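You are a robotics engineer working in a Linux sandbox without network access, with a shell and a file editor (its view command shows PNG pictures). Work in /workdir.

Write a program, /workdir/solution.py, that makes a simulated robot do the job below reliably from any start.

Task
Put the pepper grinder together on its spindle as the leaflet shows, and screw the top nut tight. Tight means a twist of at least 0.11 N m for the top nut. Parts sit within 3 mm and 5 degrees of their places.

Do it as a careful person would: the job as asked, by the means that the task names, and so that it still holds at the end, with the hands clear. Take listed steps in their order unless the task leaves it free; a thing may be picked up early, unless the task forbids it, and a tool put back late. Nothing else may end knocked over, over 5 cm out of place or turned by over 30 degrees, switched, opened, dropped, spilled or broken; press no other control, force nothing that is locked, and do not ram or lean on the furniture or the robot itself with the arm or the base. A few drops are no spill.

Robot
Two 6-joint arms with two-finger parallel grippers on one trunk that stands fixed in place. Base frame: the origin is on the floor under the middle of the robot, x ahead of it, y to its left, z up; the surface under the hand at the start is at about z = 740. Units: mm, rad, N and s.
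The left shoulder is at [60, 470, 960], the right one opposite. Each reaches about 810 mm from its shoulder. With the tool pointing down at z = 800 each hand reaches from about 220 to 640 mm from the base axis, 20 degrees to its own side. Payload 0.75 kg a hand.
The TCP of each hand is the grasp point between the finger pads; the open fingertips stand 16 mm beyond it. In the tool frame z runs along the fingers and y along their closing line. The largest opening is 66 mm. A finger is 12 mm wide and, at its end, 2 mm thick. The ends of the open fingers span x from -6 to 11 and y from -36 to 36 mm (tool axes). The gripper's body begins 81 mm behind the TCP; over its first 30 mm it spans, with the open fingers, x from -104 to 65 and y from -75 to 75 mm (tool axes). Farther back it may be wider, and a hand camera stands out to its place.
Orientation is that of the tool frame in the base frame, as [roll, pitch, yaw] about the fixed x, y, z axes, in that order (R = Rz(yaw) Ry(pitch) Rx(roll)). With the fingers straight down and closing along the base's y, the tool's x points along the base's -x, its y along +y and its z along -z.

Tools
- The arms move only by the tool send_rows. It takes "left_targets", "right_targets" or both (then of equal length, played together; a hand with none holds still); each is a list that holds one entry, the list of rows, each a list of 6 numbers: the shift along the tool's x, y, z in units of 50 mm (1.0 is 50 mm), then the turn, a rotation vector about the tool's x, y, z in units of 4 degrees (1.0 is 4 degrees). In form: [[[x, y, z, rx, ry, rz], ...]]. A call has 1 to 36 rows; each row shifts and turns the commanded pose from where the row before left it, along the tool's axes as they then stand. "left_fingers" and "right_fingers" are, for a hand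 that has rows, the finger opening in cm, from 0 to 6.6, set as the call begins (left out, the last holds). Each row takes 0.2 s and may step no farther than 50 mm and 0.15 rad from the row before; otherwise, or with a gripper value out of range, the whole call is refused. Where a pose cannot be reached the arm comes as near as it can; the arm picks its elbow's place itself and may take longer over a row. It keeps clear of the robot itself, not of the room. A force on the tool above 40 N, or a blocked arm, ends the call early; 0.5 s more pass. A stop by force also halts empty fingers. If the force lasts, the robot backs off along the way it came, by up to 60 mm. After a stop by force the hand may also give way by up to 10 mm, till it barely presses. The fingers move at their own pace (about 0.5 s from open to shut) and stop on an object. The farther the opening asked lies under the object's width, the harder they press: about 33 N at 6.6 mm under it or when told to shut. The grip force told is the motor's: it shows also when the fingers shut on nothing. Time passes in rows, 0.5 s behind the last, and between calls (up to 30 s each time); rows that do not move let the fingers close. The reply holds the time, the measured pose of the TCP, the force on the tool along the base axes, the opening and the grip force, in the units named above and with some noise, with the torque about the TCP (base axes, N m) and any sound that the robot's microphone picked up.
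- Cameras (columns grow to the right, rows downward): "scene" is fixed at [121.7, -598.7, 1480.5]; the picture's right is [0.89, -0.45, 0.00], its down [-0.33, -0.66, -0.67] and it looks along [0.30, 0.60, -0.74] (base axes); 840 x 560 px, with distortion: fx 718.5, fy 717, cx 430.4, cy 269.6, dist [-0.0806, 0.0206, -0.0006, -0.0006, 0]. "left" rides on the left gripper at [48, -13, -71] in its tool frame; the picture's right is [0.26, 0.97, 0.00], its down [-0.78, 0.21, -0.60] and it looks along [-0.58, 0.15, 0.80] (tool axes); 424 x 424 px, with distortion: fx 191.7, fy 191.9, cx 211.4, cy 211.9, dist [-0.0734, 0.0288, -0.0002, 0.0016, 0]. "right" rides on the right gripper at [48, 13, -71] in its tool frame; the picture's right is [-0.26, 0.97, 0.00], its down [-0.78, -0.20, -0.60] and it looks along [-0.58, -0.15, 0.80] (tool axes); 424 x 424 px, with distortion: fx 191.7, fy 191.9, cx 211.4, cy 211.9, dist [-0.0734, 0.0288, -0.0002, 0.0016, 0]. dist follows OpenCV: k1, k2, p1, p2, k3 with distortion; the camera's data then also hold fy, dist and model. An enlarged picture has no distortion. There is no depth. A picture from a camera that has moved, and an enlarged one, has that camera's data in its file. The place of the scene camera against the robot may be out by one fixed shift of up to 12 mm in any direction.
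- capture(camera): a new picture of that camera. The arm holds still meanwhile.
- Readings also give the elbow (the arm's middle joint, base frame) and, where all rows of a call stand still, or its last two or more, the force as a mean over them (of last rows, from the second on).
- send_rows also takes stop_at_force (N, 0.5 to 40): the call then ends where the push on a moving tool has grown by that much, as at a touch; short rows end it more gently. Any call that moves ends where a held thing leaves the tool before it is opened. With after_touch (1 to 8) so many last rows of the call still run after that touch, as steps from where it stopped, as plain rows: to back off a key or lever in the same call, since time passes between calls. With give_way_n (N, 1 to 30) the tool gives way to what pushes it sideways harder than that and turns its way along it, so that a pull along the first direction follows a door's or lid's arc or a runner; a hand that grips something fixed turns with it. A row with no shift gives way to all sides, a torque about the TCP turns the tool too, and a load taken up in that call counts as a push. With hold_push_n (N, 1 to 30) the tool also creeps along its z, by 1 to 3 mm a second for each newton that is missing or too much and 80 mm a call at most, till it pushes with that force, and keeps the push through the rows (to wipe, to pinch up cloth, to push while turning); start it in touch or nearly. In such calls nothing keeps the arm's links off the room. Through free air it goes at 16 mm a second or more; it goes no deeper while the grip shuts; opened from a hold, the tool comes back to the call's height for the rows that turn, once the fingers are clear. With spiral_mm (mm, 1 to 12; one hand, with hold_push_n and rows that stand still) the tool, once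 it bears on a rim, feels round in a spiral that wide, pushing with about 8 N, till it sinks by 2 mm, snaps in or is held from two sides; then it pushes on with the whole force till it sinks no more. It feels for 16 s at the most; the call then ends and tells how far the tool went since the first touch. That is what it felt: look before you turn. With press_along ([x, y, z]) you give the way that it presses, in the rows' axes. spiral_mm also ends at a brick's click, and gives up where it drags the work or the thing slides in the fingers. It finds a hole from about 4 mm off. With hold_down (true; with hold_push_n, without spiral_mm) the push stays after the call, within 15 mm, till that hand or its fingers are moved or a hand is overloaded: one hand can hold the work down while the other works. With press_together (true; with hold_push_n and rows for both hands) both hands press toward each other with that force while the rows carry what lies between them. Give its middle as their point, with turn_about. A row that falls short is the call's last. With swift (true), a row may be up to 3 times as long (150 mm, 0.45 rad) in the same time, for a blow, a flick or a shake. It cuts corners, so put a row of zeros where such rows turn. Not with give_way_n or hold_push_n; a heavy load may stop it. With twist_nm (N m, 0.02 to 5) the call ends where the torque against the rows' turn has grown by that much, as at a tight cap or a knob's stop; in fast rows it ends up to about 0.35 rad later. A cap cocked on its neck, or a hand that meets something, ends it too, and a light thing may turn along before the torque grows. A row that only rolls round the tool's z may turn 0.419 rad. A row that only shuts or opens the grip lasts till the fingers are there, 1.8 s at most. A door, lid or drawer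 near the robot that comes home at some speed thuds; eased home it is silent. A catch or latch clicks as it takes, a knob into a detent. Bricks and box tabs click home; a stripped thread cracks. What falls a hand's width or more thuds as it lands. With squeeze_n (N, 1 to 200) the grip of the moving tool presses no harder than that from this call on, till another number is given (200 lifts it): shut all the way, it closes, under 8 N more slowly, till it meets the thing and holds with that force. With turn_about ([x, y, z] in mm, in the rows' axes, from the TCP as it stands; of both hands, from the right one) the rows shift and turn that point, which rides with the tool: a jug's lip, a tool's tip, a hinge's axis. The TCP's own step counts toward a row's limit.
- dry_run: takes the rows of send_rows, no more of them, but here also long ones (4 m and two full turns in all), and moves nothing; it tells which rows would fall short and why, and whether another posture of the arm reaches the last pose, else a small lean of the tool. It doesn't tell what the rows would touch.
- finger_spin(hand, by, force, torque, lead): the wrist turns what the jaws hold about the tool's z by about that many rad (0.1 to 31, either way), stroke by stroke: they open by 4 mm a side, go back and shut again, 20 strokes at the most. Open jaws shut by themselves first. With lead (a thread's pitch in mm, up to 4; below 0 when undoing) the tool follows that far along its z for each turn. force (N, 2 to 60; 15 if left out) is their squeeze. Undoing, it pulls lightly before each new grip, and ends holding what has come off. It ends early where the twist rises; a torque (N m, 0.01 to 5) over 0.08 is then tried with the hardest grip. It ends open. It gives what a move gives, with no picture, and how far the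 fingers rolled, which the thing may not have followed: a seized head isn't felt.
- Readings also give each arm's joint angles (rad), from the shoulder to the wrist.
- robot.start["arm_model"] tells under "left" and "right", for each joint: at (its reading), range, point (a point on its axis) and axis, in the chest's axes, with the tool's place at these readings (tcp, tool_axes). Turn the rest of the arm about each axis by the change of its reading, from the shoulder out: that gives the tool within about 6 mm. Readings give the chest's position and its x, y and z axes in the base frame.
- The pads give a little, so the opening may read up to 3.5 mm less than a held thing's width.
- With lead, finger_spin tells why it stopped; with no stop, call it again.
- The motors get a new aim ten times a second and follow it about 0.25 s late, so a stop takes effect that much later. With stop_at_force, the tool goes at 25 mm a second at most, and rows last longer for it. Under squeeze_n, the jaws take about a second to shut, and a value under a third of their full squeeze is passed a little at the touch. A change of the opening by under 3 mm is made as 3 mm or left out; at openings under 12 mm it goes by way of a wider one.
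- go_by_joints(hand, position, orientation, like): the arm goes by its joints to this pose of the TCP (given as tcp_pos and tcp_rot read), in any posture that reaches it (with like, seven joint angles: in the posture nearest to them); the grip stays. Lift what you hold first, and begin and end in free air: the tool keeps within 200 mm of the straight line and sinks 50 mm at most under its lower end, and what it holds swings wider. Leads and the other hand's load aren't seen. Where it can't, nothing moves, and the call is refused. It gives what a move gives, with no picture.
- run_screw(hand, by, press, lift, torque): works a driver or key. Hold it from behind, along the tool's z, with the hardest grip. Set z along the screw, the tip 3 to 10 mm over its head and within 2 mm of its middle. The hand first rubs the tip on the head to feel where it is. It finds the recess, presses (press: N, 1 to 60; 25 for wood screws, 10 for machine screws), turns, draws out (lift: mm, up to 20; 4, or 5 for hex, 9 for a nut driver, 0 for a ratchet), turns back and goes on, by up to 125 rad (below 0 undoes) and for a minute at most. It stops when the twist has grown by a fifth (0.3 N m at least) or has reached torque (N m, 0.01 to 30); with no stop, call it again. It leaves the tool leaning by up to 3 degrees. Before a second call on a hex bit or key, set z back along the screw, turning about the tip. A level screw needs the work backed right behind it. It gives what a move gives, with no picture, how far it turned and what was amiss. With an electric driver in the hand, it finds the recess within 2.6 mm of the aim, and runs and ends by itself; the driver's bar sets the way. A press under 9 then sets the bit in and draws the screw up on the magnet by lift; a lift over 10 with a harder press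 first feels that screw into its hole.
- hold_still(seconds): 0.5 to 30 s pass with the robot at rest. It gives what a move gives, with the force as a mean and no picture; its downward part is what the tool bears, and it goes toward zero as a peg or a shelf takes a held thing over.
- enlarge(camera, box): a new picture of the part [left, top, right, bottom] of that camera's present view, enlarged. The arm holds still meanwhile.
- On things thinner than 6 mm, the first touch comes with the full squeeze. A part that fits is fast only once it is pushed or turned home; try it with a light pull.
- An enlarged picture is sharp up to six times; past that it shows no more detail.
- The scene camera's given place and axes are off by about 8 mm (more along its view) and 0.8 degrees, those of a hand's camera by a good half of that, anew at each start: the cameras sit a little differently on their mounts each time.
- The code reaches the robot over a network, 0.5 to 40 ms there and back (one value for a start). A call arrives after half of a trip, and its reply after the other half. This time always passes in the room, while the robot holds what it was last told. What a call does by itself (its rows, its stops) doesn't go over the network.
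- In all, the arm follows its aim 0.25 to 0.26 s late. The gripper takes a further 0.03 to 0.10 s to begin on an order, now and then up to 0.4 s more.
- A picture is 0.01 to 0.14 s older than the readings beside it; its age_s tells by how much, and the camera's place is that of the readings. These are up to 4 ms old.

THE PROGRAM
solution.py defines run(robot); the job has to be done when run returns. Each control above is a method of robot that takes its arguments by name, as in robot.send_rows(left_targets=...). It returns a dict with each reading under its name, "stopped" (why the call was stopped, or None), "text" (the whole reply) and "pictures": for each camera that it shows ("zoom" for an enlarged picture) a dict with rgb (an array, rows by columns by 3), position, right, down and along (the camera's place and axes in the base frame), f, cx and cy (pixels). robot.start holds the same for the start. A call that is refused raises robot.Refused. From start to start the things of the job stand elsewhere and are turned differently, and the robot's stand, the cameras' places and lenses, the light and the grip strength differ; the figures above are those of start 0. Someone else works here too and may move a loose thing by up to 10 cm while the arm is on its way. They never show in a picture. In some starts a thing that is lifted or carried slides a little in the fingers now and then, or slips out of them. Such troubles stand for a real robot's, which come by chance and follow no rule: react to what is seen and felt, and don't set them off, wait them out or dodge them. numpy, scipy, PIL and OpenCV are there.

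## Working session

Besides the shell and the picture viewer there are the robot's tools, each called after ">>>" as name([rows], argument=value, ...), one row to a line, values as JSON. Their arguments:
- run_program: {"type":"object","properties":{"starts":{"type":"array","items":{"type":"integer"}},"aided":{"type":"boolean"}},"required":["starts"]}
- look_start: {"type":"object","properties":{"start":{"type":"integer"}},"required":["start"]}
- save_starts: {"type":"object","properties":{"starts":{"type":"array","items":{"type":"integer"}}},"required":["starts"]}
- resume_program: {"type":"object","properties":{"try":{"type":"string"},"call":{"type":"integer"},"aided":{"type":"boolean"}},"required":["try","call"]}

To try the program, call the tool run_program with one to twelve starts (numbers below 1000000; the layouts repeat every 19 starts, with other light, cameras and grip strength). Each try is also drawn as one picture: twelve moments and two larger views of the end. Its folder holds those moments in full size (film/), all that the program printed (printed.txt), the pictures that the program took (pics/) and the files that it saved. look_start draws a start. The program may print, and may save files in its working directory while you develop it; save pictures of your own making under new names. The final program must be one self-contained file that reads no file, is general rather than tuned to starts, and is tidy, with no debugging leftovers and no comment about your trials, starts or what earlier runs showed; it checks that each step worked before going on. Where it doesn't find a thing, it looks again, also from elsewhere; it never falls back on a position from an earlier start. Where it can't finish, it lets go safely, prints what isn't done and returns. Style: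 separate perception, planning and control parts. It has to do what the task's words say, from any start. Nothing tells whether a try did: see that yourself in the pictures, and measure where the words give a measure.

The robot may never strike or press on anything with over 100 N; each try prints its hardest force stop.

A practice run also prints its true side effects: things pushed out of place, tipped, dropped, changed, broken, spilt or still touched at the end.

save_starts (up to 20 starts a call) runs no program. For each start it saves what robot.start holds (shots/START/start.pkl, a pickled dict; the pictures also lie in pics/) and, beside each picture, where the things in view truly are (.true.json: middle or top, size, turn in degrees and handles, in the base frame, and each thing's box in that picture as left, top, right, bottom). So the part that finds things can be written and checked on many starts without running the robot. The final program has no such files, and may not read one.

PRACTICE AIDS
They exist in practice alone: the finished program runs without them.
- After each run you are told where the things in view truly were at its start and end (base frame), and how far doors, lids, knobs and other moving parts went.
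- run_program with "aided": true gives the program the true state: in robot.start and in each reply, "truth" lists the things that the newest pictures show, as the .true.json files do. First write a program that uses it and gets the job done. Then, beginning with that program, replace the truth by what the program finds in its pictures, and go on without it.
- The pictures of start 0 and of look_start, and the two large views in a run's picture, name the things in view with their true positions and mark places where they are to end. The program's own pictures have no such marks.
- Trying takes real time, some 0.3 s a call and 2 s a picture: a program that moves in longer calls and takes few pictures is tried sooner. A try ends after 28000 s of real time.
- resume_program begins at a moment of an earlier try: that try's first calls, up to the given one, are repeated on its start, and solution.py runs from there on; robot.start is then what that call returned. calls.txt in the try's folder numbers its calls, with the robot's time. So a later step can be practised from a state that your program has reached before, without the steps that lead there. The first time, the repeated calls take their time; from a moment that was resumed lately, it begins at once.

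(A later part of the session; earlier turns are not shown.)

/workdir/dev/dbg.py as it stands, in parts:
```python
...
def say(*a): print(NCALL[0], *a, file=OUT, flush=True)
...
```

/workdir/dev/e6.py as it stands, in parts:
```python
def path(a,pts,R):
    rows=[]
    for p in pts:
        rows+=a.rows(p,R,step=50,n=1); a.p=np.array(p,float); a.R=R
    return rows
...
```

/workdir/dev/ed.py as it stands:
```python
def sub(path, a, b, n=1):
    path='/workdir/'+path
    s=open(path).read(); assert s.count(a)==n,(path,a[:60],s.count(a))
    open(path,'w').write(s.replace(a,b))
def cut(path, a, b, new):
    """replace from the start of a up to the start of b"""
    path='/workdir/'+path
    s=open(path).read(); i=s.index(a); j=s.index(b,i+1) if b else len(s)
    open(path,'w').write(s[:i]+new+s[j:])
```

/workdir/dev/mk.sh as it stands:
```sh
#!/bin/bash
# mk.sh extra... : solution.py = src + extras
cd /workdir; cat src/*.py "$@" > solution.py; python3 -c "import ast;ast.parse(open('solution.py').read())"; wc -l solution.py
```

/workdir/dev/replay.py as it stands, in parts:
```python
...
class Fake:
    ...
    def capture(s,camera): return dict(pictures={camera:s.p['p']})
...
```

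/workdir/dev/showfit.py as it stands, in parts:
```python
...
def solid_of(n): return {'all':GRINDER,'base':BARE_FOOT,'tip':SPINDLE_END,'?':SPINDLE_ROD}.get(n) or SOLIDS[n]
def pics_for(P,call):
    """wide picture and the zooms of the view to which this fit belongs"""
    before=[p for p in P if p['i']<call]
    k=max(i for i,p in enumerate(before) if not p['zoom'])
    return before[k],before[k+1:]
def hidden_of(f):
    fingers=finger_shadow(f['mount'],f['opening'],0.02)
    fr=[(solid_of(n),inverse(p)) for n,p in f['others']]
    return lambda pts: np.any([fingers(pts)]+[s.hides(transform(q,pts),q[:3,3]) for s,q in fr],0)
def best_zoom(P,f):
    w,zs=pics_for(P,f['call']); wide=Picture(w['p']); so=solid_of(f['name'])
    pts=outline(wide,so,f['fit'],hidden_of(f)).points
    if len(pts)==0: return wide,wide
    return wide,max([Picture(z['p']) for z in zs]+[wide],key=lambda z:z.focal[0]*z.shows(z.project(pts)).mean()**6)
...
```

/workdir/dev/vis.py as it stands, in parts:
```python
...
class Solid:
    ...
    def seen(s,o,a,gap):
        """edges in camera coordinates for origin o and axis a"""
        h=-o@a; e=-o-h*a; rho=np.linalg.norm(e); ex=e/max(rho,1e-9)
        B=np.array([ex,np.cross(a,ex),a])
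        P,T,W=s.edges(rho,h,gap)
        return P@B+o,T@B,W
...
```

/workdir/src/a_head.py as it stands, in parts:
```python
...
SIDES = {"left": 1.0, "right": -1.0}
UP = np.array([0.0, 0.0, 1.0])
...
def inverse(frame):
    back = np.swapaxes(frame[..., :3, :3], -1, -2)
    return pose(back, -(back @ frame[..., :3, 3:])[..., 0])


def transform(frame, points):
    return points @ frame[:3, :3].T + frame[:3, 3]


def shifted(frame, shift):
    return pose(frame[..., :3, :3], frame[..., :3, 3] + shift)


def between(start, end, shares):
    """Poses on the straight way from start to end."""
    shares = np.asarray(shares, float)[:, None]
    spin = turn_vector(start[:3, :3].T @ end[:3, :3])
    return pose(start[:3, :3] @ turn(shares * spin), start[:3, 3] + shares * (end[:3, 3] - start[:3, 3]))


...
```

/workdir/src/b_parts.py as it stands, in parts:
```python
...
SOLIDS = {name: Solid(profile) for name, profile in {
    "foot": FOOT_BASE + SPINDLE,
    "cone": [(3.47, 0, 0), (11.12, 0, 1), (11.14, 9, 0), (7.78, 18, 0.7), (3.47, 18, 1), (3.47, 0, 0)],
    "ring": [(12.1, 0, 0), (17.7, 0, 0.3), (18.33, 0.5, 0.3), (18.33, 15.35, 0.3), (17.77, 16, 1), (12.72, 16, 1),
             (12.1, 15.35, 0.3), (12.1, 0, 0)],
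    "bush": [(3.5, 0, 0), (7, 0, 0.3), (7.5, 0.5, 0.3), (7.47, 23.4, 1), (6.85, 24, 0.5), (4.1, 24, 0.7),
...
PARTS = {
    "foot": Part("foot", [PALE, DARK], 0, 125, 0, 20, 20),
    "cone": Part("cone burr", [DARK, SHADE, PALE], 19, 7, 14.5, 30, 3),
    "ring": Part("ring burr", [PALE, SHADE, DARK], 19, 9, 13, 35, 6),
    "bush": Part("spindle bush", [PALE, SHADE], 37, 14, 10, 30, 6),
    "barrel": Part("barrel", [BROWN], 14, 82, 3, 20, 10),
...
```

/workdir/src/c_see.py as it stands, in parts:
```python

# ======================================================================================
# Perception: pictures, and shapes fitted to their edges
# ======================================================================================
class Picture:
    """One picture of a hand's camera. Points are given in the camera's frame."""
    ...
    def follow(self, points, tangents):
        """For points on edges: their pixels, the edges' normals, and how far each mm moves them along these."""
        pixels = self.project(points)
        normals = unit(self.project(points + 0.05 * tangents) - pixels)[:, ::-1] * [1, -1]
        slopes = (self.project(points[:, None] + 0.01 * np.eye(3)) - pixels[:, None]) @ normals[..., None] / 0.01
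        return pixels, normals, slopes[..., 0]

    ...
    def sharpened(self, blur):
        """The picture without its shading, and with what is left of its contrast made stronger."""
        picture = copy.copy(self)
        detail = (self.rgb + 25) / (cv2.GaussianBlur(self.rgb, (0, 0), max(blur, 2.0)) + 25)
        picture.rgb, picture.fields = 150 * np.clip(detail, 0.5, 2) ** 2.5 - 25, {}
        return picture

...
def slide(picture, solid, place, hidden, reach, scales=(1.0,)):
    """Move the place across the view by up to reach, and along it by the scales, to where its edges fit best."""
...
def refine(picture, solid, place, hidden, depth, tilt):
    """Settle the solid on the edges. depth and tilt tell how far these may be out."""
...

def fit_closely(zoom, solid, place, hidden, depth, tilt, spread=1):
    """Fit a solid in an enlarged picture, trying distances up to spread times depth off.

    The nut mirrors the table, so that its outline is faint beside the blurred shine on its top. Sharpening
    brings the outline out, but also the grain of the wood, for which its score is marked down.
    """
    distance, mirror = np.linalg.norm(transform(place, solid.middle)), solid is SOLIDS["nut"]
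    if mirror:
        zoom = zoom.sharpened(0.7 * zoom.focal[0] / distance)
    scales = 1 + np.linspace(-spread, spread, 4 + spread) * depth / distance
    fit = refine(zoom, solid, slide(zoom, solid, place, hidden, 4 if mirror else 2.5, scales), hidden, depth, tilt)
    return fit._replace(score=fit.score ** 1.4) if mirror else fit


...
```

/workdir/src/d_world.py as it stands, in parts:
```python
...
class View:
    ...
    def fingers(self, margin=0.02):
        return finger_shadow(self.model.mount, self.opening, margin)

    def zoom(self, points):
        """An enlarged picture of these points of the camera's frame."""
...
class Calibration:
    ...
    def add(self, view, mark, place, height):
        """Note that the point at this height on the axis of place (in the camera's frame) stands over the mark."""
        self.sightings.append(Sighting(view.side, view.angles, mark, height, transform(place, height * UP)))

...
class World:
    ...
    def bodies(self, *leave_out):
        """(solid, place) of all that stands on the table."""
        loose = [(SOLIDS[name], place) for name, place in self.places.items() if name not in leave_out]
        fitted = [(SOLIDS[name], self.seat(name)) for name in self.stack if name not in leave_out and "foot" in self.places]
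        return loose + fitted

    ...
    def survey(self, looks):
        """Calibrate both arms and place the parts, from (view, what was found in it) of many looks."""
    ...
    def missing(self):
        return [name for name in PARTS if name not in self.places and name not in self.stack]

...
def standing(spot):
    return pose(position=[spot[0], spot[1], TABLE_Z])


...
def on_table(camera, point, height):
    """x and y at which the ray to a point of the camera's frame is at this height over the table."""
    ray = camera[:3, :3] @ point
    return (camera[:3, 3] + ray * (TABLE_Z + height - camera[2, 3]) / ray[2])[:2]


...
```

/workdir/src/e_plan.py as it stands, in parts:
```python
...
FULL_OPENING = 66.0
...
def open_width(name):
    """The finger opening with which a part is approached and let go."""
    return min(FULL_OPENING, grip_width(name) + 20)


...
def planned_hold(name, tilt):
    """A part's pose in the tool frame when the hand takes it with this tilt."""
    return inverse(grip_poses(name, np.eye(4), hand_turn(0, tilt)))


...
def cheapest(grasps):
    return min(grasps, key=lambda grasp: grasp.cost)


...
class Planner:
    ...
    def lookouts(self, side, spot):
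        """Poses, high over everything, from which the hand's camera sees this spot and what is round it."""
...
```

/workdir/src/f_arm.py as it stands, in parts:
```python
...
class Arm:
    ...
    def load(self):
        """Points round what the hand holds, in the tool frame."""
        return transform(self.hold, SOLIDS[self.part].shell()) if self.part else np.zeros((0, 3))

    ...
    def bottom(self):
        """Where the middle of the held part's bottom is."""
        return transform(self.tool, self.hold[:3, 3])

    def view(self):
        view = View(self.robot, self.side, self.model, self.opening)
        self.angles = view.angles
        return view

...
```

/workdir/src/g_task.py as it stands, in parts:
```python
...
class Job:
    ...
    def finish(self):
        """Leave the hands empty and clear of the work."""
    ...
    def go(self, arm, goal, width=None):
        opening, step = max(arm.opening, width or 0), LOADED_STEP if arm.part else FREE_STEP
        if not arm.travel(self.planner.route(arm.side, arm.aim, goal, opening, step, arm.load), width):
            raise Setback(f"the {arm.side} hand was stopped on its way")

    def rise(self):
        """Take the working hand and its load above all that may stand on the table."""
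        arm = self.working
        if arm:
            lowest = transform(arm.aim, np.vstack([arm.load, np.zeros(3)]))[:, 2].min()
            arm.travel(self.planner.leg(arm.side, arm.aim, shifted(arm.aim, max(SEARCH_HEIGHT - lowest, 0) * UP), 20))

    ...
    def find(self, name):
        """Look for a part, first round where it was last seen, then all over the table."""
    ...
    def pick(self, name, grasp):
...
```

```bash
cd /workdir && awk '/ENTER guide/{f=1} /PRINT/{f=0} f' runs/028_start9/out.txt | cut -c1-170 | head -24;  awk '/ENTER guide/{f=1} /PRINT/{f=0} f' runs/028_start3/out.txt | cut -c1-170 | head -12; grep -h "LOWER guide\|LOWER barrel\|SEAT guide 0.[5-9]" runs/028*/out.txt | cut -c1-150
```

```text
378   ENTER guide True
379       r lower rows 3 [397.71 -98.82 919.51] miss [ 3.63  2.95 10.88] [ 1.3 -1.1 -0. ] F [ 0. -1. 15.] op 47.5
379   LOWER guide False 50.2
380       r let_go rows 2 [ 395.22 -100.96  908.64] miss [1.13 0.81 0.01] [ 0.2 -0.2 -0.1] F [-0. -1.  3.] op 65.9
381       r let_go rows 4 [ 391.82 -103.21  939.11] miss [ -2.27  -1.44 -17.89] [-1.2  1.3  0.2] F [ 2.  1. -7.] op 65.9
383     locate locate_threaded guide 0.28 [397.06 -98.81 853.61] d [ 1.11 -0.06  4.11] tilt 0.0
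383     locate locate_threaded guide 0.83 [396.34 -99.34 854.68] d [-0.72 -0.52  1.07] tilt 4.7
383 SEAT guide 0.83 [ 0.06 -1.11  5.21] ([394.0, -101.0, 855.0], 5) ([394.0, -101.0, 823.0], 0)
413   ENTER guide True
414       r lower rows 4 [ 388.64 -106.39  909.13] miss [-0.2  -0.7   0.86] [-0.  -0.1 -0.2] F [1. 2. 5.] op 47.7
415       r lower rows 4 [ 388.81 -106.37  894.11] miss [-0.03 -0.68  0.32] [-0.  -0.2  0.1] F [2. 2. 5.] op 47.7
416       r lower rows 4 [ 389.08 -106.56  877.77] miss [ 0.24 -0.87 -1.22] [-0.  -0.2  0.1] F [1. 2. 4.] op 47.7
417       r lower rows 2 [ 389.67 -105.81  868.14] miss [ 0.83 -0.13 -0.23] [-0.1 -0.1 -0.1] F [1. 2. 5.] op 47.7
417   LOWER guide True -0.2
418       r let_go rows 2 [ 387.5  -103.48  867.67] miss [-1.34  2.21 -0.7 ] [-0.  0.  1.] F [-1.  1.  6.] op 65.5
419       r let_go rows 6 [ 386.31 -107.11  937.67] miss [ -2.53  -1.42 -19.33] [-1.5  1.4  0.3] F [ 0.  1. -7.] op 65.7
421     locate locate_threaded guide 0.78 [ 391.62 -104.63  849.42] d [ 0.46 -0.9  -0.08] tilt 0.3
421     locate locate_threaded guide 0.80 [ 391.63 -104.65  849.4 ] d [ 0.02 -0.02 -0.02] tilt 0.4
421 SEAT guide 0.80 [ 0.51 -0.99 -0.1 ] ([389.0, -106.0, 849.0], 0) ([389.0, -106.0, 823.0], 0)
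421 SNAP head
422       r go rows 11 [ 282.47 -449.87 1045.96] miss [ 2.47  0.13 -4.04] [0.6 0.2 0.3] F [ 6.  1. -1.] op 65.7
423       l go rows 18 [544.4  177.56 817.74] miss [-4.65 -1.4   1.4 ] [ 0.1  0.1 -0.3] F [-12.   5.   3.] op 65.7
425     locate look_at head 0.63 [551.22 175.29 756.3 ] d [0.77 0.18 0.3 ] tilt 0.1
426       l take rows 4 [548.59 177.77 770.25] miss [-1.22 -1.38 -0.39] [-0.1  0.4 -0.2] F [-11.   5.   4.] op 65.7
540   ENTER guide True
541       r lower rows 3 [ 444.65 -115.11  911.89] miss [0.17 0.41 3.39] [ 0.3 -0.1  0.3] F [1. 2. 5.] op 47.5
542       r lower rows 3 [ 444.78 -115.73  895.88] miss [ 0.29 -0.21  0.34] [ 0.1 -0.1 -0. ] F [1. 1. 4.] op 47.5
543       r lower rows 3 [ 444.7  -115.62  881.93] miss [ 0.21 -0.1   1.18] [ 0.1 -0.1 -0.1] F [1. 1. 4.] op 47.5
544       r lower rows 3 [ 446.68 -114.48  874.02] miss [2.2  1.04 4.55] [ 0.4 -0.6 -0.2] F [0. 0. 9.] op 47.5
545       r lower rows 1 [ 446.46 -114.76  873.91] miss [1.98 0.76 4.44] [ 0.3 -0.5 -0.1] F [-6. -5.  9.] op 47.5
546       r lower rows 1 [ 446.28 -114.83  873.85] miss [1.8  0.69 4.38] [ 0.4 -0.4  0. ] F [-6. -5. 13.] op 47.5
546   LOWER guide False 4.4
547       r let_go rows 2 [ 442.9  -117.5   864.47] miss [-1.58 -1.98 -4.99] [-0.3  0.7 -0.1] F [2. 1. 3.] op 65.9
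548       r let_go rows 6 [ 440.69 -118.45  932.8 ] miss [ -3.79  -2.93 -24.2 ] [-1.7  2.2  0.4] F [ 2.  2. -6.] op 65.9
550     locate locate_threaded guide 0.34 [ 444.93 -112.28  853.97] d [-0.38 -0.26  4.47] tilt 0.1
550     locate locate_threaded guide 0.81 [ 445.29 -112.2   854.62] d [0.36 0.08 0.65] tilt 4.6
338   LOWER barrel True 0.4
345   LOWER barrel True -0.2
346   LOWER barrel True 0.8
380   LOWER guide False 50.3
384 SEAT guide 0.77 [ 0.54 -0.02  0.38] ([358.0, -116.0, 849.0], 0) ([357.0, -116.0, 823.0], 0)
342   LOWER barrel True -1.2
348   LOWER barrel True 0.2
349   LOWER barrel True -0.9
399   LOWER guide False 4.7
403 SEAT guide 0.80 [-0.2   0.23  0.05] ([364.0, 25.0, 849.0], 0) ([364.0, 24.0, 823.0], 0)
341   LOWER barrel True 0.6
347   LOWER barrel False 6.4
356   LOWER barrel False 7.0
365   LOWER barrel False 7.0
375   LOWER barrel False 8.2
381   LOWER barrel False 6.9
385   LOWER barrel False 17.0
484   LOWER barrel True 0.2
493   LOWER barrel False 6.6
503   LOWER barrel True 1.3
505   LOWER barrel True 1.5
546   LOWER guide False 4.4
550 SEAT guide 0.81 [0.51 0.11 5.14] ([442.0, -116.0, 855.0], 5) ([442.0, -116.0, 823.0], 0)
587   LOWER guide True 0.4
591 SEAT guide 0.76 [-0.48 -0.34 -0.7 ] ([441.0, -116.0, 849.0], 0) ([442.0, -116.0, 823.0], 0)
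361   LOWER barrel True -0.1
368   LOWER barrel True 0.4
369   LOWER barrel True 0.4
406   LOWER guide False 50.3
410 SEAT guide 0.77 [ 0.31 -0.24 -0.47] ([326.0, -19.0, 849.0], 0) ([326.0, -19.0, 823.0], 0)
331   LOWER barrel True 0.3
337   LOWER barrel True 0.7
338   LOWER barrel True -0.8
379   LOWER guide False 50.2
383 SEAT guide 0.83 [ 0.06 -1.11  5.21] ([394.0, -101.0, 855.0], 5) ([394.0, -101.0, 823.0], 0)
417   LOWER guide True -0.2
421 SEAT guide 0.80 [ 0.51 -0.99 -0.1 ] ([389.0, -106.0, 849.0], 0) ([389.0, -106.0, 823.0], 0)
```

```bash
cd /workdir && python3 dev/showfit.py 028_start5 a 569:nut 579:nut 586:nut 600:nut 615:nut 644:nut 652:nut; grep -h "sight_nut nut" runs/028*/out.txt | awk '{printf "%s ", $5}'
```

```text
0.69 0.69 0.68 0.68 0.62 0.71 0.63 0.68 0.68 0.61 0.66 0.69 0.68 0.59 0.67 0.64 0.63 0.66 0.70 0.63 0.66 0.62 0.67 0.63 0.64 0.64 0.64 0.37 0.26 0.41 0.53 0.40 0.37 0.29 0.53 0.57 0.30 0.55 0.56 0.47 0.49 0.59 0.62 0.58 0.53 0.52 0.60 0.51 0.55 0.54 
```

View /workdir/view/a.png

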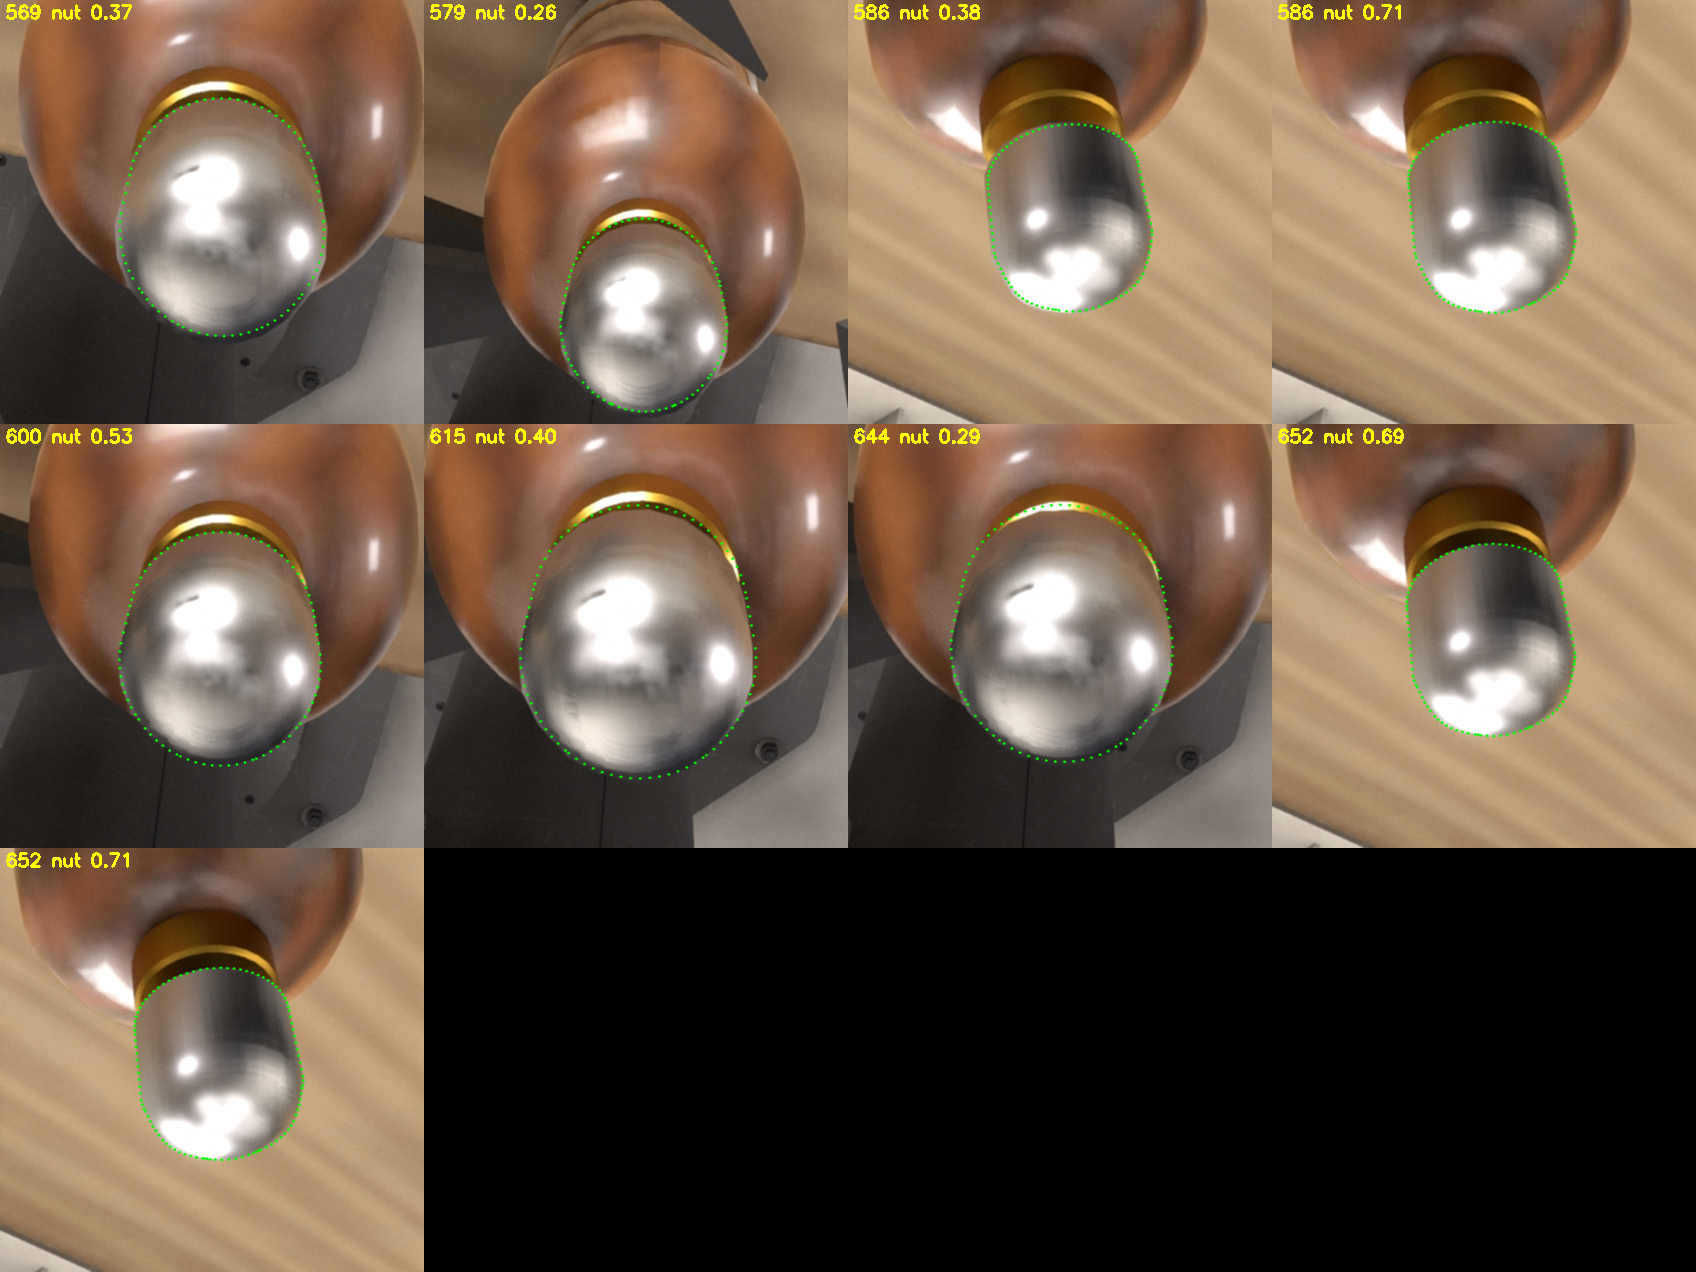

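```bash
cd /workdir && cat > dev/mk_fits.py <<'E'
import sys; sys.path.insert(0,'/workdir/dev')
from showfit import *
out=[]
for r in sorted(sum([glob.glob('/workdir/runs/%s*/log.pkl'%a) for a in sys.argv[1:]],[])):
    r=r.split('/')[-2]; D,P=load(r); seen=set()
    for f in D['fits']:
        w,zs=pics_for(P,f['call']); key=(w['i'],f['name'])
        if key in seen or f['tag']=='locate_threaded' and f['score']<0.25: continue
        seen.add(key)
        wide,z=best_zoom(P,f)
        if z is wide: continue
        z.rgb=cv2.imencode('.png',z.rgb.astype(np.uint8))[1]; wide.rgb=cv2.imencode('.png',wide.rgb.astype(np.uint8))[1]
        out.append(dict(run=r,z=vars(z),w=vars(wide),f=f))
pickle.dump(out,open('/tmp/fits.pkl','wb')); print(len(out))
E
python3 dev/mk_fits.py 028; cat > dev/t_fit.py <<'E'
import sys; sys.path.insert(0,'/workdir/dev')
from showfit import *
S=pickle.load(open('/tmp/fits.pkl','rb'))
def pic(d):
    z=Picture.__new__(Picture); vars(z).update(d); z.rgb=cv2.imdecode(z.rgb,-1).astype(np.float32); z.fields={}; return z
def multi(zoom,solid,place,hidden,depth,tilt,reach=2.5,sharp=True,fine=False):
    distance, mirror = np.linalg.norm(transform(place, solid.middle)), solid is SOLIDS["nut"] and sharp
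    if mirror: zoom = zoom.sharpened(0.7 * zoom.focal[0] / distance)
    fits=[]
    for s in np.linspace(-1.5,1.5,5):
        p=slide(zoom, solid, place, hidden, reach, [1+s*depth/distance])
        if fine: p=slide(zoom,solid,p,hidden,0.8,1+np.linspace(-1,1,3)*0.3*depth/distance)
        fits.append(refine(zoom, solid, p, hidden, depth, tilt))
    fit=max(fits,key=lambda f:f.score)
    return fit._replace(score=fit.score ** 1.4) if mirror else fit
def twice(zoom,solid,place,hidden,depth,tilt):
    distance, mirror = np.linalg.norm(transform(place, solid.middle)), solid is SOLIDS["nut"]
    if mirror: zoom = zoom.sharpened(0.7 * zoom.focal[0] / distance)
    for reach in (4 if mirror else 2.5,1.2):
        place=slide(zoom,solid,place,hidden,reach,1+np.linspace(-1.5,1.5,9)*depth/distance)
    fit=refine(zoom, solid, place, hidden, depth, tilt)
    return fit._replace(score=fit.score ** 1.4) if mirror else fit
VAR=dict(now=fit_closely,multi=multi,twice=twice,multifine=lambda *a:multi(*a,fine=True))
R={}; T={k:0 for k in VAR}
for k,o in enumerate(S):
    f=o['f']; so=solid_of(f['name'])
    if f['name']!='nut' and k%4: continue
    z=pic(o['z']); hid=hidden_of(f); tilt=0.02 if f['tag']=='measure_hold' else 0.004
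    pl=shifted(f['fit'],np.random.default_rng(k).uniform(-1.2,1.2,3)); row=[]
    for n,v in VAR.items():
        t=time.time(); row.append(v(z,so,pl,hid,1.0 if f['name']=='tip' else 2.0,tilt).score); T[n]+=time.time()-t
    R.setdefault((f['tag'] if f['name']=='nut' else '',f['name']),[]).append([f['score']]+row)
print('logged',*VAR,T)
for key,v in sorted(R.items()):
    v=np.array(v); print(key,len(v),'mean',v.mean(0),'10%',np.percentile(v,10,axis=0),'short',(v<v.max(1,keepdims=True)-0.08).sum(0))
E
time python3 dev/t_fit.py
```

```text
643
logged now multi twice multifine {'now': 11.458991050720215, 'multi': 22.962257623672485, 'twice': 18.58599853515625, 'multifine': 29.25837993621826}
('', 'all') 1 mean [0.6 0.6 0.6 0.6 0.6] 10% [0.6 0.6 0.6 0.6 0.6] short [0 0 0 0 0]
('', 'barrel') 21 mean [0.62 0.63 0.64 0.63 0.64] 10% [0.32 0.29 0.35 0.32 0.35] short [2 2 0 2 0]
('', 'base') 18 mean [0.7  0.71 0.71 0.7  0.71] 10% [0.42 0.43 0.43 0.43 0.43] short [0 0 0 0 0]
('', 'bush') 9 mean [0.82 0.82 0.82 0.82 0.82] 10% [0.77 0.77 0.77 0.77 0.77] short [0 0 0 0 0]
('', 'collar') 9 mean [0.8 0.8 0.8 0.8 0.8] 10% [0.7  0.71 0.71 0.71 0.71] short [0 0 0 0 0]
('', 'cone') 8 mean [0.87 0.87 0.88 0.87 0.88] 10% [0.77 0.79 0.8  0.79 0.79] short [0 0 0 0 0]
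('', 'guide') 12 mean [0.84 0.84 0.84 0.84 0.84] 10% [0.76 0.78 0.78 0.78 0.78] short [0 0 0 0 0]
('', 'head') 27 mean [0.58 0.58 0.6  0.58 0.6 ] 10% [0.48 0.48 0.49 0.47 0.5 ] short [0 0 0 0 0]
('', 'ring') 11 mean [0.79 0.79 0.79 0.79 0.79] 10% [0.75 0.75 0.75 0.75 0.76] short [0 0 0 0 0]
('', 'tip') 25 mean [0.69 0.71 0.72 0.71 0.72] 10% [0.57 0.61 0.64 0.63 0.63] short [2 2 0 1 0]
('locate_threaded', 'nut') 7 mean [0.42 0.59 0.68 0.68 0.68] 10% [0.34 0.4  0.64 0.63 0.63] short [6 2 0 0 0]
('look_at', 'nut') 7 mean [0.59 0.59 0.6  0.59 0.6 ] 10% [0.51 0.51 0.53 0.51 0.52] short [0 0 0 0 0]
('measure_hold', 'nut') 26 mean [0.72 0.72 0.73 0.72 0.73] 10% [0.6  0.6  0.62 0.6  0.61] short [0 0 0 0 0]
('sight_nut', 'nut') 50 mean [0.58 0.6  0.62 0.6  0.62] 10% [0.4  0.52 0.54 0.52 0.54] short [10  5  0  4  1]
real	1m23.772s
user	2m44.632s
sys	0m1.324s
```

```bash
cd /workdir && cat > /tmp/e.py <<'E'
import sys; sys.path.insert(0,'/workdir/dev')
from ed import *
C='src/c_see.py'; W='src/d_world.py'; T='src/g_task.py'
cut(C,'def fit_closely(','''# ======================================================================================
# Perception: finding parts on the table by their colours''','''def fit_closely(zoom, solid, place, hidden, depth, tilt, spread=1.5):
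    """Fit a solid in an enlarged picture, starting from distances up to spread times depth off.

    The nut mirrors the table, so that its outline is faint beside the blurred shine on its top. Sharpening
    brings the outline out, but also the grain of the wood, for which its score is marked down.
    """
    distance, mirror = np.linalg.norm(transform(place, solid.middle)), solid is SOLIDS["nut"]
    if mirror:
        zoom = zoom.sharpened(0.7 * zoom.focal[0] / distance)
    shares = np.linspace(-1, 1, 5)
    starts = [slide(zoom, solid, place, hidden, 3, [1 + share * spread * depth / distance]) for share in shares]
    fits = [refine(zoom, solid, start, hidden, depth, tilt) for start in starts]
    fit = fits[np.argmax([fit.score for fit in fits] - 0.03 * shares ** 2)]
    return fit._replace(score=fit.score ** 1.4) if mirror else fit


''')
E
python3 /tmp/e.py; python3 - <<'E'
import pickle
D=pickle.load(open('/workdir/runs/028_start2/log.pkl','rb'))
for l in D['log'][::-1]:
    t=[t for t in l['r'].get('truth',[]) or [] if 'barrel' in t['name']]
    if t: print(t[0]); break
for l in D['log']:
    if l['r'].get('stopped'): print(l['r']['text'])
E
cat > dev/x_drop.py <<'E'


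def experiment(robot):
    j = Job(robot); j.survey(); w = j.world; rng = np.random.default_rng(int(abs(robot.start['left_tcp_pos'][0]) * 10))
    for name in ['barrel', 'head', 'guide', 'ring', 'cone', 'bush', 'nut', 'collar', 'foot']:
        for attempt in range(3):
            try:
                for n in w.missing():
                    if n == name: j.find(n)
                lean = min(PARTS[name].lean, 30)
                g = cheapest([j.planner.on_table(s, name, planned_hold(name, np.radians(t)), w.places[name], w.bodies(name)) for s in SIDES for t in (lean, 0, 10)])
                if np.isinf(g.cost): say('SKIP', name); break
                arm = j.pick(name, g)
                h = rng.choice([90, 140, 190]) * (0.6 if name == 'foot' else 1)
                goal = shifted(arm.aim, (h - 40) * UP)
                arm.follow(between(arm.aim, goal, np.linspace(0, 1, 6)[1:]))
                spot = arm.bottom.copy()
                arm.follow(between(arm.aim, shifted(goal, [-20, -60 * np.sign(spot[1]), 0]), np.linspace(0, 1, 4)[1:]), open_width(name)); arm.part = None
                robot.hold_still(seconds=2); TRUTH.pop(name, None)
                j.rise()
                for k, tool in enumerate(j.planner.lookouts(arm.side, spot[:2])):
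                    j.go(arm, tool, FULL_OPENING); arm.view()
                    if name in TRUTH: break
                if name not in TRUTH: robot.capture(camera='scene')
                t = TRUTH.get(name)
                say('DROPPED', name, 'from', spot.round(), 'h', round(spot[2] - 740), 'to', t and (t['centre'], t['tilt'], t['yaw']), 'went', t and round(np.linalg.norm(np.array(t['centre'][:2]) - spot[:2])))
                if t and t['centre'][2] > 730:
                    w.places[name] = standing(t['centre'])
                    TAG.append('fallen ' + name)
                    for tool in j.planner.lookouts(arm.side, np.array(t['centre'][:2]))[:2]:
                        j.go(arm, tool, FULL_OPENING); v = arm.view(); r = np.hypot(SOLIDS[name].radius, SOLIDS[name].height / 2)
                        v.zoom(transform(inverse(v.camera), np.array(t['centre']) + r * np.vstack([np.eye(3), -np.eye(3)])))
                    TAG.pop()
                break
            except (Setback, Failure) as e:
                say('SETBACK', e)
                for a in j.arms.values():
                    if a.part: a.fingers(66); a.part = None
                j.rise()
    j.finish()
E
dev/mk.sh dev/dbg.py dev/x_drop.py
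```

```text
{'name': 'pepper grinder barrel', 'centre': [542.0, 414.0, 768.0], 'size': [52.0, 52.0, 95.0], 'yaw': 96.0, 'tilt': 88, 'foot_top_z': [735.0, 800.0]}
time_s: 233.2
left_tcp_pos: [448.8, 413.1, 1004.4]
left_tcp_rot: [-3.07, 0.333, 2.336]
left_contact_force: [1.0, 0.2, 1.8]
left_torque: [0.13, 0.15, -0.07]
left_opening: 0.0
left_finger_force: 25.2
left_joint angles: [0.0, 0.007, 0.0, 1.789, 0.312, 1.182, -0.915]
left_elbow: [121.9, 470.1, 1259.9]
right_tcp_pos: [285.0, -443.3, 1049.2]
right_tcp_rot: [3.096, 0.026, 3.134]
right_contact_force: [0.1, 0.7, 0.1]
right_torque: [0.0, 0.01, 0.01]
right_opening: 56.3
right_finger_force: 0.1
right_joint angles: [0.082, -0.459, 0.0, 2.051, 0.042, 1.52, 0.086]
right_elbow: [-19.1, -476.0, 1255.0]
left joints allow a turn about the tool's z of: [2.094, -3.84]
chest position: [-0.0, -0.0, 960.1]
chest axes: [[1.0, 0.0, 0.0], [0.0, 1.0, 0.0], [0.0, 0.0, 1.0]]
heard: thud
stopped in row 6 (left hand): the held thing left the tool; the commanded pose is now the measured one
2012 solution.py
```

>>> run_program(starts=[6,8,10,12,13,15], aided=true)

```text
start 6: the program ran to its end; ended at 344 s after 367 calls; force stops 0; side effects: none; picture: runs/029_start6/film.png
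truly, at the start (base frame, mm): pepper grinder foot middle [410.0, -124.0, 823.0], turned 58.0 degrees; cone burr middle [481.0, 39.0, 749.0], turned 88.0 degrees; ring burr middle [425.0, -204.0, 748.0], turned 172.0 degrees; spindle bush middle [392.0, 3.0, 752.0], turned 57.0 degrees; pepper grinder barrel middle [428.0, 124.0, 787.0], turned 63.0 degrees; spindle guide middle [313.0, -176.0, 747.0], turned -150.0 degrees; pepper grinder head middle [384.0, 265.0, 756.0], turned -160.0 degrees; brass collar middle [481.0, -112.0, 744.0], turned 150.0 degrees; top nut middle [487.0, -34.0, 750.0], turned 3.0 degrees; leaflet middle [674.0, -65.0, 873.0], turned -90.0 degrees; leaflet middle [666.0, 360.0, 873.0], turned 90.0 degrees
truly, at the end (base frame, mm): pepper grinder foot middle [406.0, -126.0, 823.0], turned 57.0 degrees; cone burr middle [465.0, 51.0, 749.0], turned 91.0 degrees; ring burr middle [422.0, -204.0, 748.0], turned 164.0 degrees; spindle bush middle [391.0, 6.0, 752.0], turned 57.0 degrees; pepper grinder barrel middle [340.0, 115.0, 766.0], turned 97.0 degrees; spindle guide middle [282.0, -250.0, 747.0], turned -156.0 degrees; pepper grinder head middle [361.0, 298.0, 756.0], turned -163.0 degrees; brass collar middle [481.0, -112.0, 744.0], turned 150.0 degrees; top nut middle [451.0, -59.0, 750.0], turned -41.0 degrees

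start 8: the program ran to its end; ended at 326 s after 329 calls; force stops 0; side effects: none; picture: runs/029_start8/film.png
truly, at the start (base frame, mm): pepper grinder foot middle [479.0, -49.0, 823.0], turned -157.0 degrees; cone burr middle [585.0, 183.0, 749.0], turned -98.0 degrees; ring burr middle [395.0, -37.0, 748.0], turned -1.0 degrees; spindle bush middle [360.0, 209.0, 752.0], turned 137.0 degrees; pepper grinder barrel middle [490.0, 92.0, 787.0], turned -8.0 degrees; spindle guide middle [581.0, 28.0, 747.0], turned -109.0 degrees; pepper grinder head middle [490.0, 226.0, 756.0], turned 40.0 degrees; brass collar middle [486.0, -237.0, 744.0], turned 26.0 degrees; top nut middle [454.0, -126.0, 750.0], turned -88.0 degrees; leaflet middle [716.0, 360.0, 873.0], turned 90.0 degrees; leaflet middle [724.0, -65.0, 873.0], turned -90.0 degrees
truly, at the end (base frame, mm):

start 10: the program ran to its end; ended at 351 s after 359 calls; force stops 0; side effects: none; picture: runs/029_start10/film.png
truly, at the start (base frame, mm): pepper grinder foot middle [380.0, 135.0, 823.0], turned 50.0 degrees; cone burr middle [409.0, 30.0, 749.0], turned -81.0 degrees; ring burr middle [331.0, -215.0, 748.0], turned 85.0 degrees; spindle bush middle [478.0, 43.0, 752.0], turned 119.0 degrees; pepper grinder barrel middle [449.0, 274.0, 787.0], turned 95.0 degrees; spindle guide middle [428.0, -216.0, 747.0], turned 142.0 degrees; pepper grinder head middle [476.0, -102.0, 756.0], turned -128.0 degrees; brass collar middle [394.0, -125.0, 744.0], turned -149.0 degrees; top nut middle [329.0, -76.0, 750.0], turned 103.0 degrees; leaflet middle [674.0, -115.0, 873.0], turned -90.0 degrees
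truly, at the end (base frame, mm): pepper grinder foot middle [280.0, 223.0, 747.0], turned 50.0 degrees; cone burr middle [396.0, 45.0, 749.0], turned -91.0 degrees; ring burr middle [321.0, -226.0, 748.0], turned 83.0 degrees; spindle bush middle [464.0, 54.0, 747.0], turned 51.0 degrees; pepper grinder barrel middle [346.0, 360.0, 766.0], turned 51.0 degrees; spindle guide middle [473.0, -196.0, 747.0], turned 121.0 degrees; pepper grinder head middle [465.0, -107.0, 756.0], turned -129.0 degrees; brass collar middle [389.0, -129.0, 744.0], turned -149.0 degrees; top nut middle [305.0, -111.0, 750.0], turned -169.0 degrees

start 12: the program ran to its end; ended at 329 s after 319 calls; force stops 0; side effects: none; picture: runs/029_start12/film.png
truly, at the start (base frame, mm): pepper grinder foot middle [310.0, 104.0, 823.0], turned 166.0 degrees; cone burr middle [264.0, -336.0, 749.0], turned 45.0 degrees; ring burr middle [306.0, 24.0, 748.0], turned -128.0 degrees; spindle bush middle [286.0, -44.0, 752.0], turned -12.0 degrees; pepper grinder barrel middle [292.0, 226.0, 787.0], turned -23.0 degrees; spindle guide middle [417.0, -290.0, 747.0], turned -62.0 degrees; pepper grinder head middle [403.0, -19.0, 756.0], turned -15.0 degrees; brass collar middle [384.0, -174.0, 744.0], turned -34.0 degrees; top nut middle [307.0, -163.0, 750.0], turned 102.0 degrees; leaflet middle [574.0, -165.0, 873.0], turned -90.0 degrees; leaflet middle [566.0, 260.0, 873.0], turned 90.0 degrees
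truly, at the end (base frame, mm): pepper grinder foot middle [305.0, 112.0, 823.0], turned 165.0 degrees; cone burr middle [262.0, -338.0, 749.0], turned 45.0 degrees; ring burr middle [309.0, 27.0, 748.0], turned -139.0 degrees; spindle bush middle [279.0, -60.0, 747.0], turned -11.0 degrees; pepper grinder barrel middle [438.0, 634.0, 765.0], turned -133.0 degrees; spindle guide middle [409.0, -302.0, 747.0], turned -62.0 degrees; pepper grinder head middle [406.0, -19.0, 756.0], turned -10.0 degrees; brass collar middle [382.0, -184.0, 744.0], turned 16.0 degrees; top nut middle [303.0, -170.0, 750.0], turned 137.0 degrees; leaflet middle [566.0, 260.0, 873.0], turned 90.0 degrees; wooden gnome middle [560.0, 576.0, 766.0], turned 90.0 degrees; wooden snowman middle [560.0, 638.0, 763.0], turned 90.0 degrees

start 13: the program ran to its end; ended at 350 s after 375 calls; force stops 0; side effects: none; picture: runs/029_start13/film.png
truly, at the start (base frame, mm): pepper grinder foot middle [346.0, -307.0, 823.0], turned -32.0 degrees; cone burr middle [486.0, -128.0, 749.0], turned -48.0 degrees; ring burr middle [496.0, -284.0, 748.0], turned -79.0 degrees; spindle bush middle [364.0, 77.0, 752.0], turned 85.0 degrees; pepper grinder barrel middle [347.0, -139.0, 787.0], turned 155.0 degrees; spindle guide middle [504.0, -54.0, 747.0], turned 4.0 degrees; pepper grinder head middle [471.0, 124.0, 756.0], turned 179.0 degrees; brass collar middle [534.0, -229.0, 744.0], turned 173.0 degrees; top nut middle [469.0, -217.0, 750.0], turned -51.0 degrees; leaflet middle [674.0, -165.0, 873.0], turned -90.0 degrees
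truly, at the end (base frame, mm): pepper grinder foot middle [333.0, -308.0, 823.0], turned -27.0 degrees; cone burr middle [482.0, -132.0, 749.0], turned -48.0 degrees; ring burr middle [458.0, -307.0, 748.0], turned -92.0 degrees; spindle bush middle [362.0, 80.0, 752.0], turned 85.0 degrees; pepper grinder barrel middle [406.0, -62.0, 766.0], turned 140.0 degrees; spindle guide middle [514.0, -56.0, 747.0], turned 6.0 degrees; pepper grinder head middle [420.0, 233.0, 765.0], turned -138.0 degrees; brass collar middle [524.0, -237.0, 744.0], turned -180.0 degrees; top nut middle [462.0, -221.0, 750.0], turned -47.0 degrees

start 15: the program ran to its end; ended at 392 s after 397 calls; force stops 0; side effects: pm head on the floor; picture: runs/029_start15/film.png
truly, at the start (base frame, mm): pepper grinder foot middle [370.0, -146.0, 823.0], turned -6.0 degrees; cone burr middle [327.0, 167.0, 749.0], turned -135.0 degrees; ring burr middle [511.0, -186.0, 748.0], turned 136.0 degrees; spindle bush middle [457.0, 250.0, 752.0], turned -142.0 degrees; pepper grinder barrel middle [431.0, 32.0, 787.0], turned -170.0 degrees; spindle guide middle [360.0, -32.0, 747.0], turned 179.0 degrees; pepper grinder head middle [336.0, 46.0, 756.0], turned -54.0 degrees; brass collar middle [299.0, -32.0, 744.0], turned -138.0 degrees; top nut middle [506.0, 49.0, 750.0], turned -28.0 degrees; leaflet middle [674.0, -15.0, 873.0], turned -90.0 degrees
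truly, at the end (base frame, mm): pepper grinder foot middle [363.0, -152.0, 823.0], turned -5.0 degrees; cone burr middle [311.0, 139.0, 749.0], turned -132.0 degrees; ring burr middle [409.0, -180.0, 748.0], turned -43.0 degrees; spindle bush middle [554.0, 201.0, 747.0], turned -121.0 degrees; pepper grinder barrel middle [317.0, 87.0, 766.0], turned 106.0 degrees; spindle guide middle [345.0, -30.0, 747.0], turned -110.0 degrees; brass collar middle [290.0, -39.0, 744.0], turned -139.0 degrees; top nut middle [469.0, 63.0, 750.0], turned 102.0 degrees
```

```bash
cd /workdir; for s in 6 8 10 12 13 15; do echo "== $s"; grep "DROPPED\|SETBACK\|SKIP\|Error\|STOPPED" runs/029_start$s/out.txt | cut -c1-160; done
```

```text
== 6
161 DROPPED barrel from [430. 123. 913.] h 173 to ([340.0, 115.0, 766.0], 90, 97.0) went 90
185 DROPPED head from [387. 269. 916.] h 176 to ([361.0, 298.0, 756.0], 0, -163.0) went 38
209 DROPPED guide from [ 315. -179.  916.] h 176 to ([282.0, -250.0, 747.0], 0, -156.0) went 78
233 DROPPED ring from [ 423. -205.  867.] h 127 to ([422.0, -204.0, 748.0], 0, 164.0) went 2
258 DROPPED cone from [481.  38. 858.] h 118 to ([465.0, 51.0, 749.0], 0, 91.0) went 21
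282 DROPPED bush from [393.   6. 859.] h 119 to ([391.0, 6.0, 752.0], 0, 57.0) went 2
300 SETBACK the top nut does not sit well in the fingers
316 SETBACK the top nut does not sit well in the fingers
336 SETBACK the top nut does not sit well in the fingers
338 SETBACK the right hand has no clear way
339 SETBACK the right hand has no clear way
340 SETBACK the right hand has no clear way
359 DROPPED foot from [ 408. -127.  832.] h 92 to ([406.0, -126.0, 823.0], 0, 57.0) went 2
== 8
168 DROPPED barrel from [484.  97. 867.] h 127 to ([389.0, 125.0, 766.0], 90, 72.0) went 99
190 DROPPED head from [477. 236. 814.] h 74 to ([432.0, 279.0, 756.0], 0, 3.0) went 62
196 SKIP guide
217 DROPPED ring from [388. -42. 809.] h 69 to None went None
239 DROPPED cone from [580. 188. 861.] h 121 to None went None
259 DROPPED bush from [349. 217. 816.] h 76 to None went None
281 DROPPED nut from [ 448. -126.  813.] h 73 to None went None
300 DROPPED collar from [ 481. -235.  866.] h 126 to ([481.0, -240.0, 744.0], 0, 25.0) went 5
321 DROPPED foot from [471. -54. 798.] h 58 to ([473.0, -57.0, 823.0], 0, -156.0) went 4
== 10
152 DROPPED barrel from [443. 281. 913.] h 173 to ([346.0, 360.0, 766.0], 90, 51.0) went 126
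178 DROPPED head from [ 475. -101.  812.] h 72 to ([465.0, -107.0, 756.0], 0, -129.0) went 11
187 SETBACK the spindle guide is not where it was
209 DROPPED guide from [ 505. -181.  813.] h 73 to ([473.0, -196.0, 747.0], 0, 121.0) went 35
231 DROPPED ring from [ 331. -215.  869.] h 129 to ([321.0, -226.0, 748.0], 0, 83.0) went 15
255 DROPPED cone from [407.  36. 813.] h 73 to ([396.0, 45.0, 749.0], 0, -91.0) went 14
276 DROPPED bush from [476.  48. 908.] h 168 to ([464.0, 54.0, 747.0], 90, 51.0) went 13
303 DROPPED nut from [328. -74. 913.] h 173 to ([305.0, -111.0, 750.0], 180, -169.0) went 43
327 DROPPED collar from [ 397. -122.  917.] h 177 to ([389.0, -129.0, 744.0], 0, -149.0) went 10
351 DROPPED foot from [375. 143. 834.] h 94 to ([280.0, 223.0, 747.0], 107, 50.0) went 124
== 12
125 DROPPED barrel from [286. 225. 868.] h 128 to ([438.0, 634.0, 765.0], 90, -133.0) went 436
148 DROPPED head from [398. -28. 859.] h 119 to ([406.0, -19.0, 756.0], 0, -10.0) went 12
172 DROPPED guide from [ 410. -301.  867.] h 127 to ([409.0, -302.0, 747.0], 0, -62.0) went 1
197 DROPPED ring from [299.  24. 814.] h 74 to ([309.0, 27.0, 748.0], 0, -139.0) went 10
219 DROPPED cone from [ 256. -343.  925.] h 185 to ([262.0, -338.0, 749.0], 0, 45.0) went 8
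242 DROPPED bush from [280. -52. 816.] h 76 to ([279.0, -60.0, 747.0], 90, -11.0) went 8
265 DROPPED nut from [ 302. -166.  920.] h 180 to ([303.0, -170.0, 750.0], 0, 137.0) went 4
284    STOPPED send_rows stopped in row 5 (right hand): the held thing left the tool; the commanded pose is now the measured one
289 DROPPED collar from [ 378. -182.  915.] h 175 to ([382.0, -184.0, 744.0], 180, 16.0) went 5
311 DROPPED foot from [302. 106. 775.] h 35 to ([305.0, 112.0, 823.0], 0, 165.0) went 6
== 13
156 DROPPED barrel from [ 345. -143.  815.] h 75 to ([406.0, -62.0, 766.0], 90, 140.0) went 102
166 SETBACK the head is not where it was
186 DROPPED head from [471. 222. 864.] h 124 to ([420.0, 233.0, 765.0], 90, -138.0) went 52
212 DROPPED guide from [507. -53. 932.] h 192 to ([514.0, -56.0, 747.0], 0, 6.0) went 8
231 DROPPED ring from [ 495. -288.  862.] h 122 to ([458.0, -307.0, 748.0], 0, -92.0) went 42
252 DROPPED cone from [ 487. -130.  864.] h 124 to ([482.0, -132.0, 749.0], 0, -48.0) went 5
276 DROPPED bush from [363.  81. 814.] h 74 to ([362.0, 80.0, 752.0], 0, 85.0) went 1
295 SETBACK the top nut does not sit well in the fingers
321 DROPPED nut from [ 464. -222.  815.] h 75 to ([462.0, -221.0, 750.0], 0, -47.0) went 2
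346 DROPPED collar from [ 536. -232.  864.] h 124 to ([524.0, -237.0, 744.0], 0, -180.0) went 13
367 DROPPED foot from [ 343. -311.  813.] h 73 to ([333.0, -308.0, 823.0], 0, -27.0) went 11
== 15
155    STOPPED send_rows stopped in row 5 (left hand): the held thing left the tool; the commanded pose is now the measured one
160 DROPPED barrel from [432.  41. 913.] h 173 to ([341.0, 4.0, 765.0], 90, -75.0) went 98
184 DROPPED head from [332.  64. 914.] h 174 to ([142.0, 358.0, 16.0], 0, -56.0) went 350
188 SETBACK the spindle guide is not where it was
209 DROPPED guide from [357. -33. 870.] h 130 to ([345.0, -30.0, 747.0], 180, -110.0) went 12
233 DROPPED ring from [ 505. -174.  919.] h 179 to ([409.0, -180.0, 748.0], 180, -43.0) went 96
256 DROPPED cone from [320. 176. 816.] h 76 to ([311.0, 139.0, 749.0], 0, -132.0) went 39
265 SETBACK the spindle bush is not where it was
288 DROPPED bush from [541. 215. 910.] h 170 to ([554.0, 201.0, 747.0], 90, -121.0) went 19
310 SETBACK the top nut does not sit well in the fingers
325 SETBACK the top nut does not sit well in the fingers
347 SETBACK the top nut is not where it was
364 DROPPED collar from [294. -28. 822.] h 82 to ([290.0, -39.0, 744.0], 0, -139.0) went 12
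389 DROPPED foot from [ 364. -144.  784.] h 44 to ([363.0, -152.0, 823.0], 0, -5.0) went 8
```

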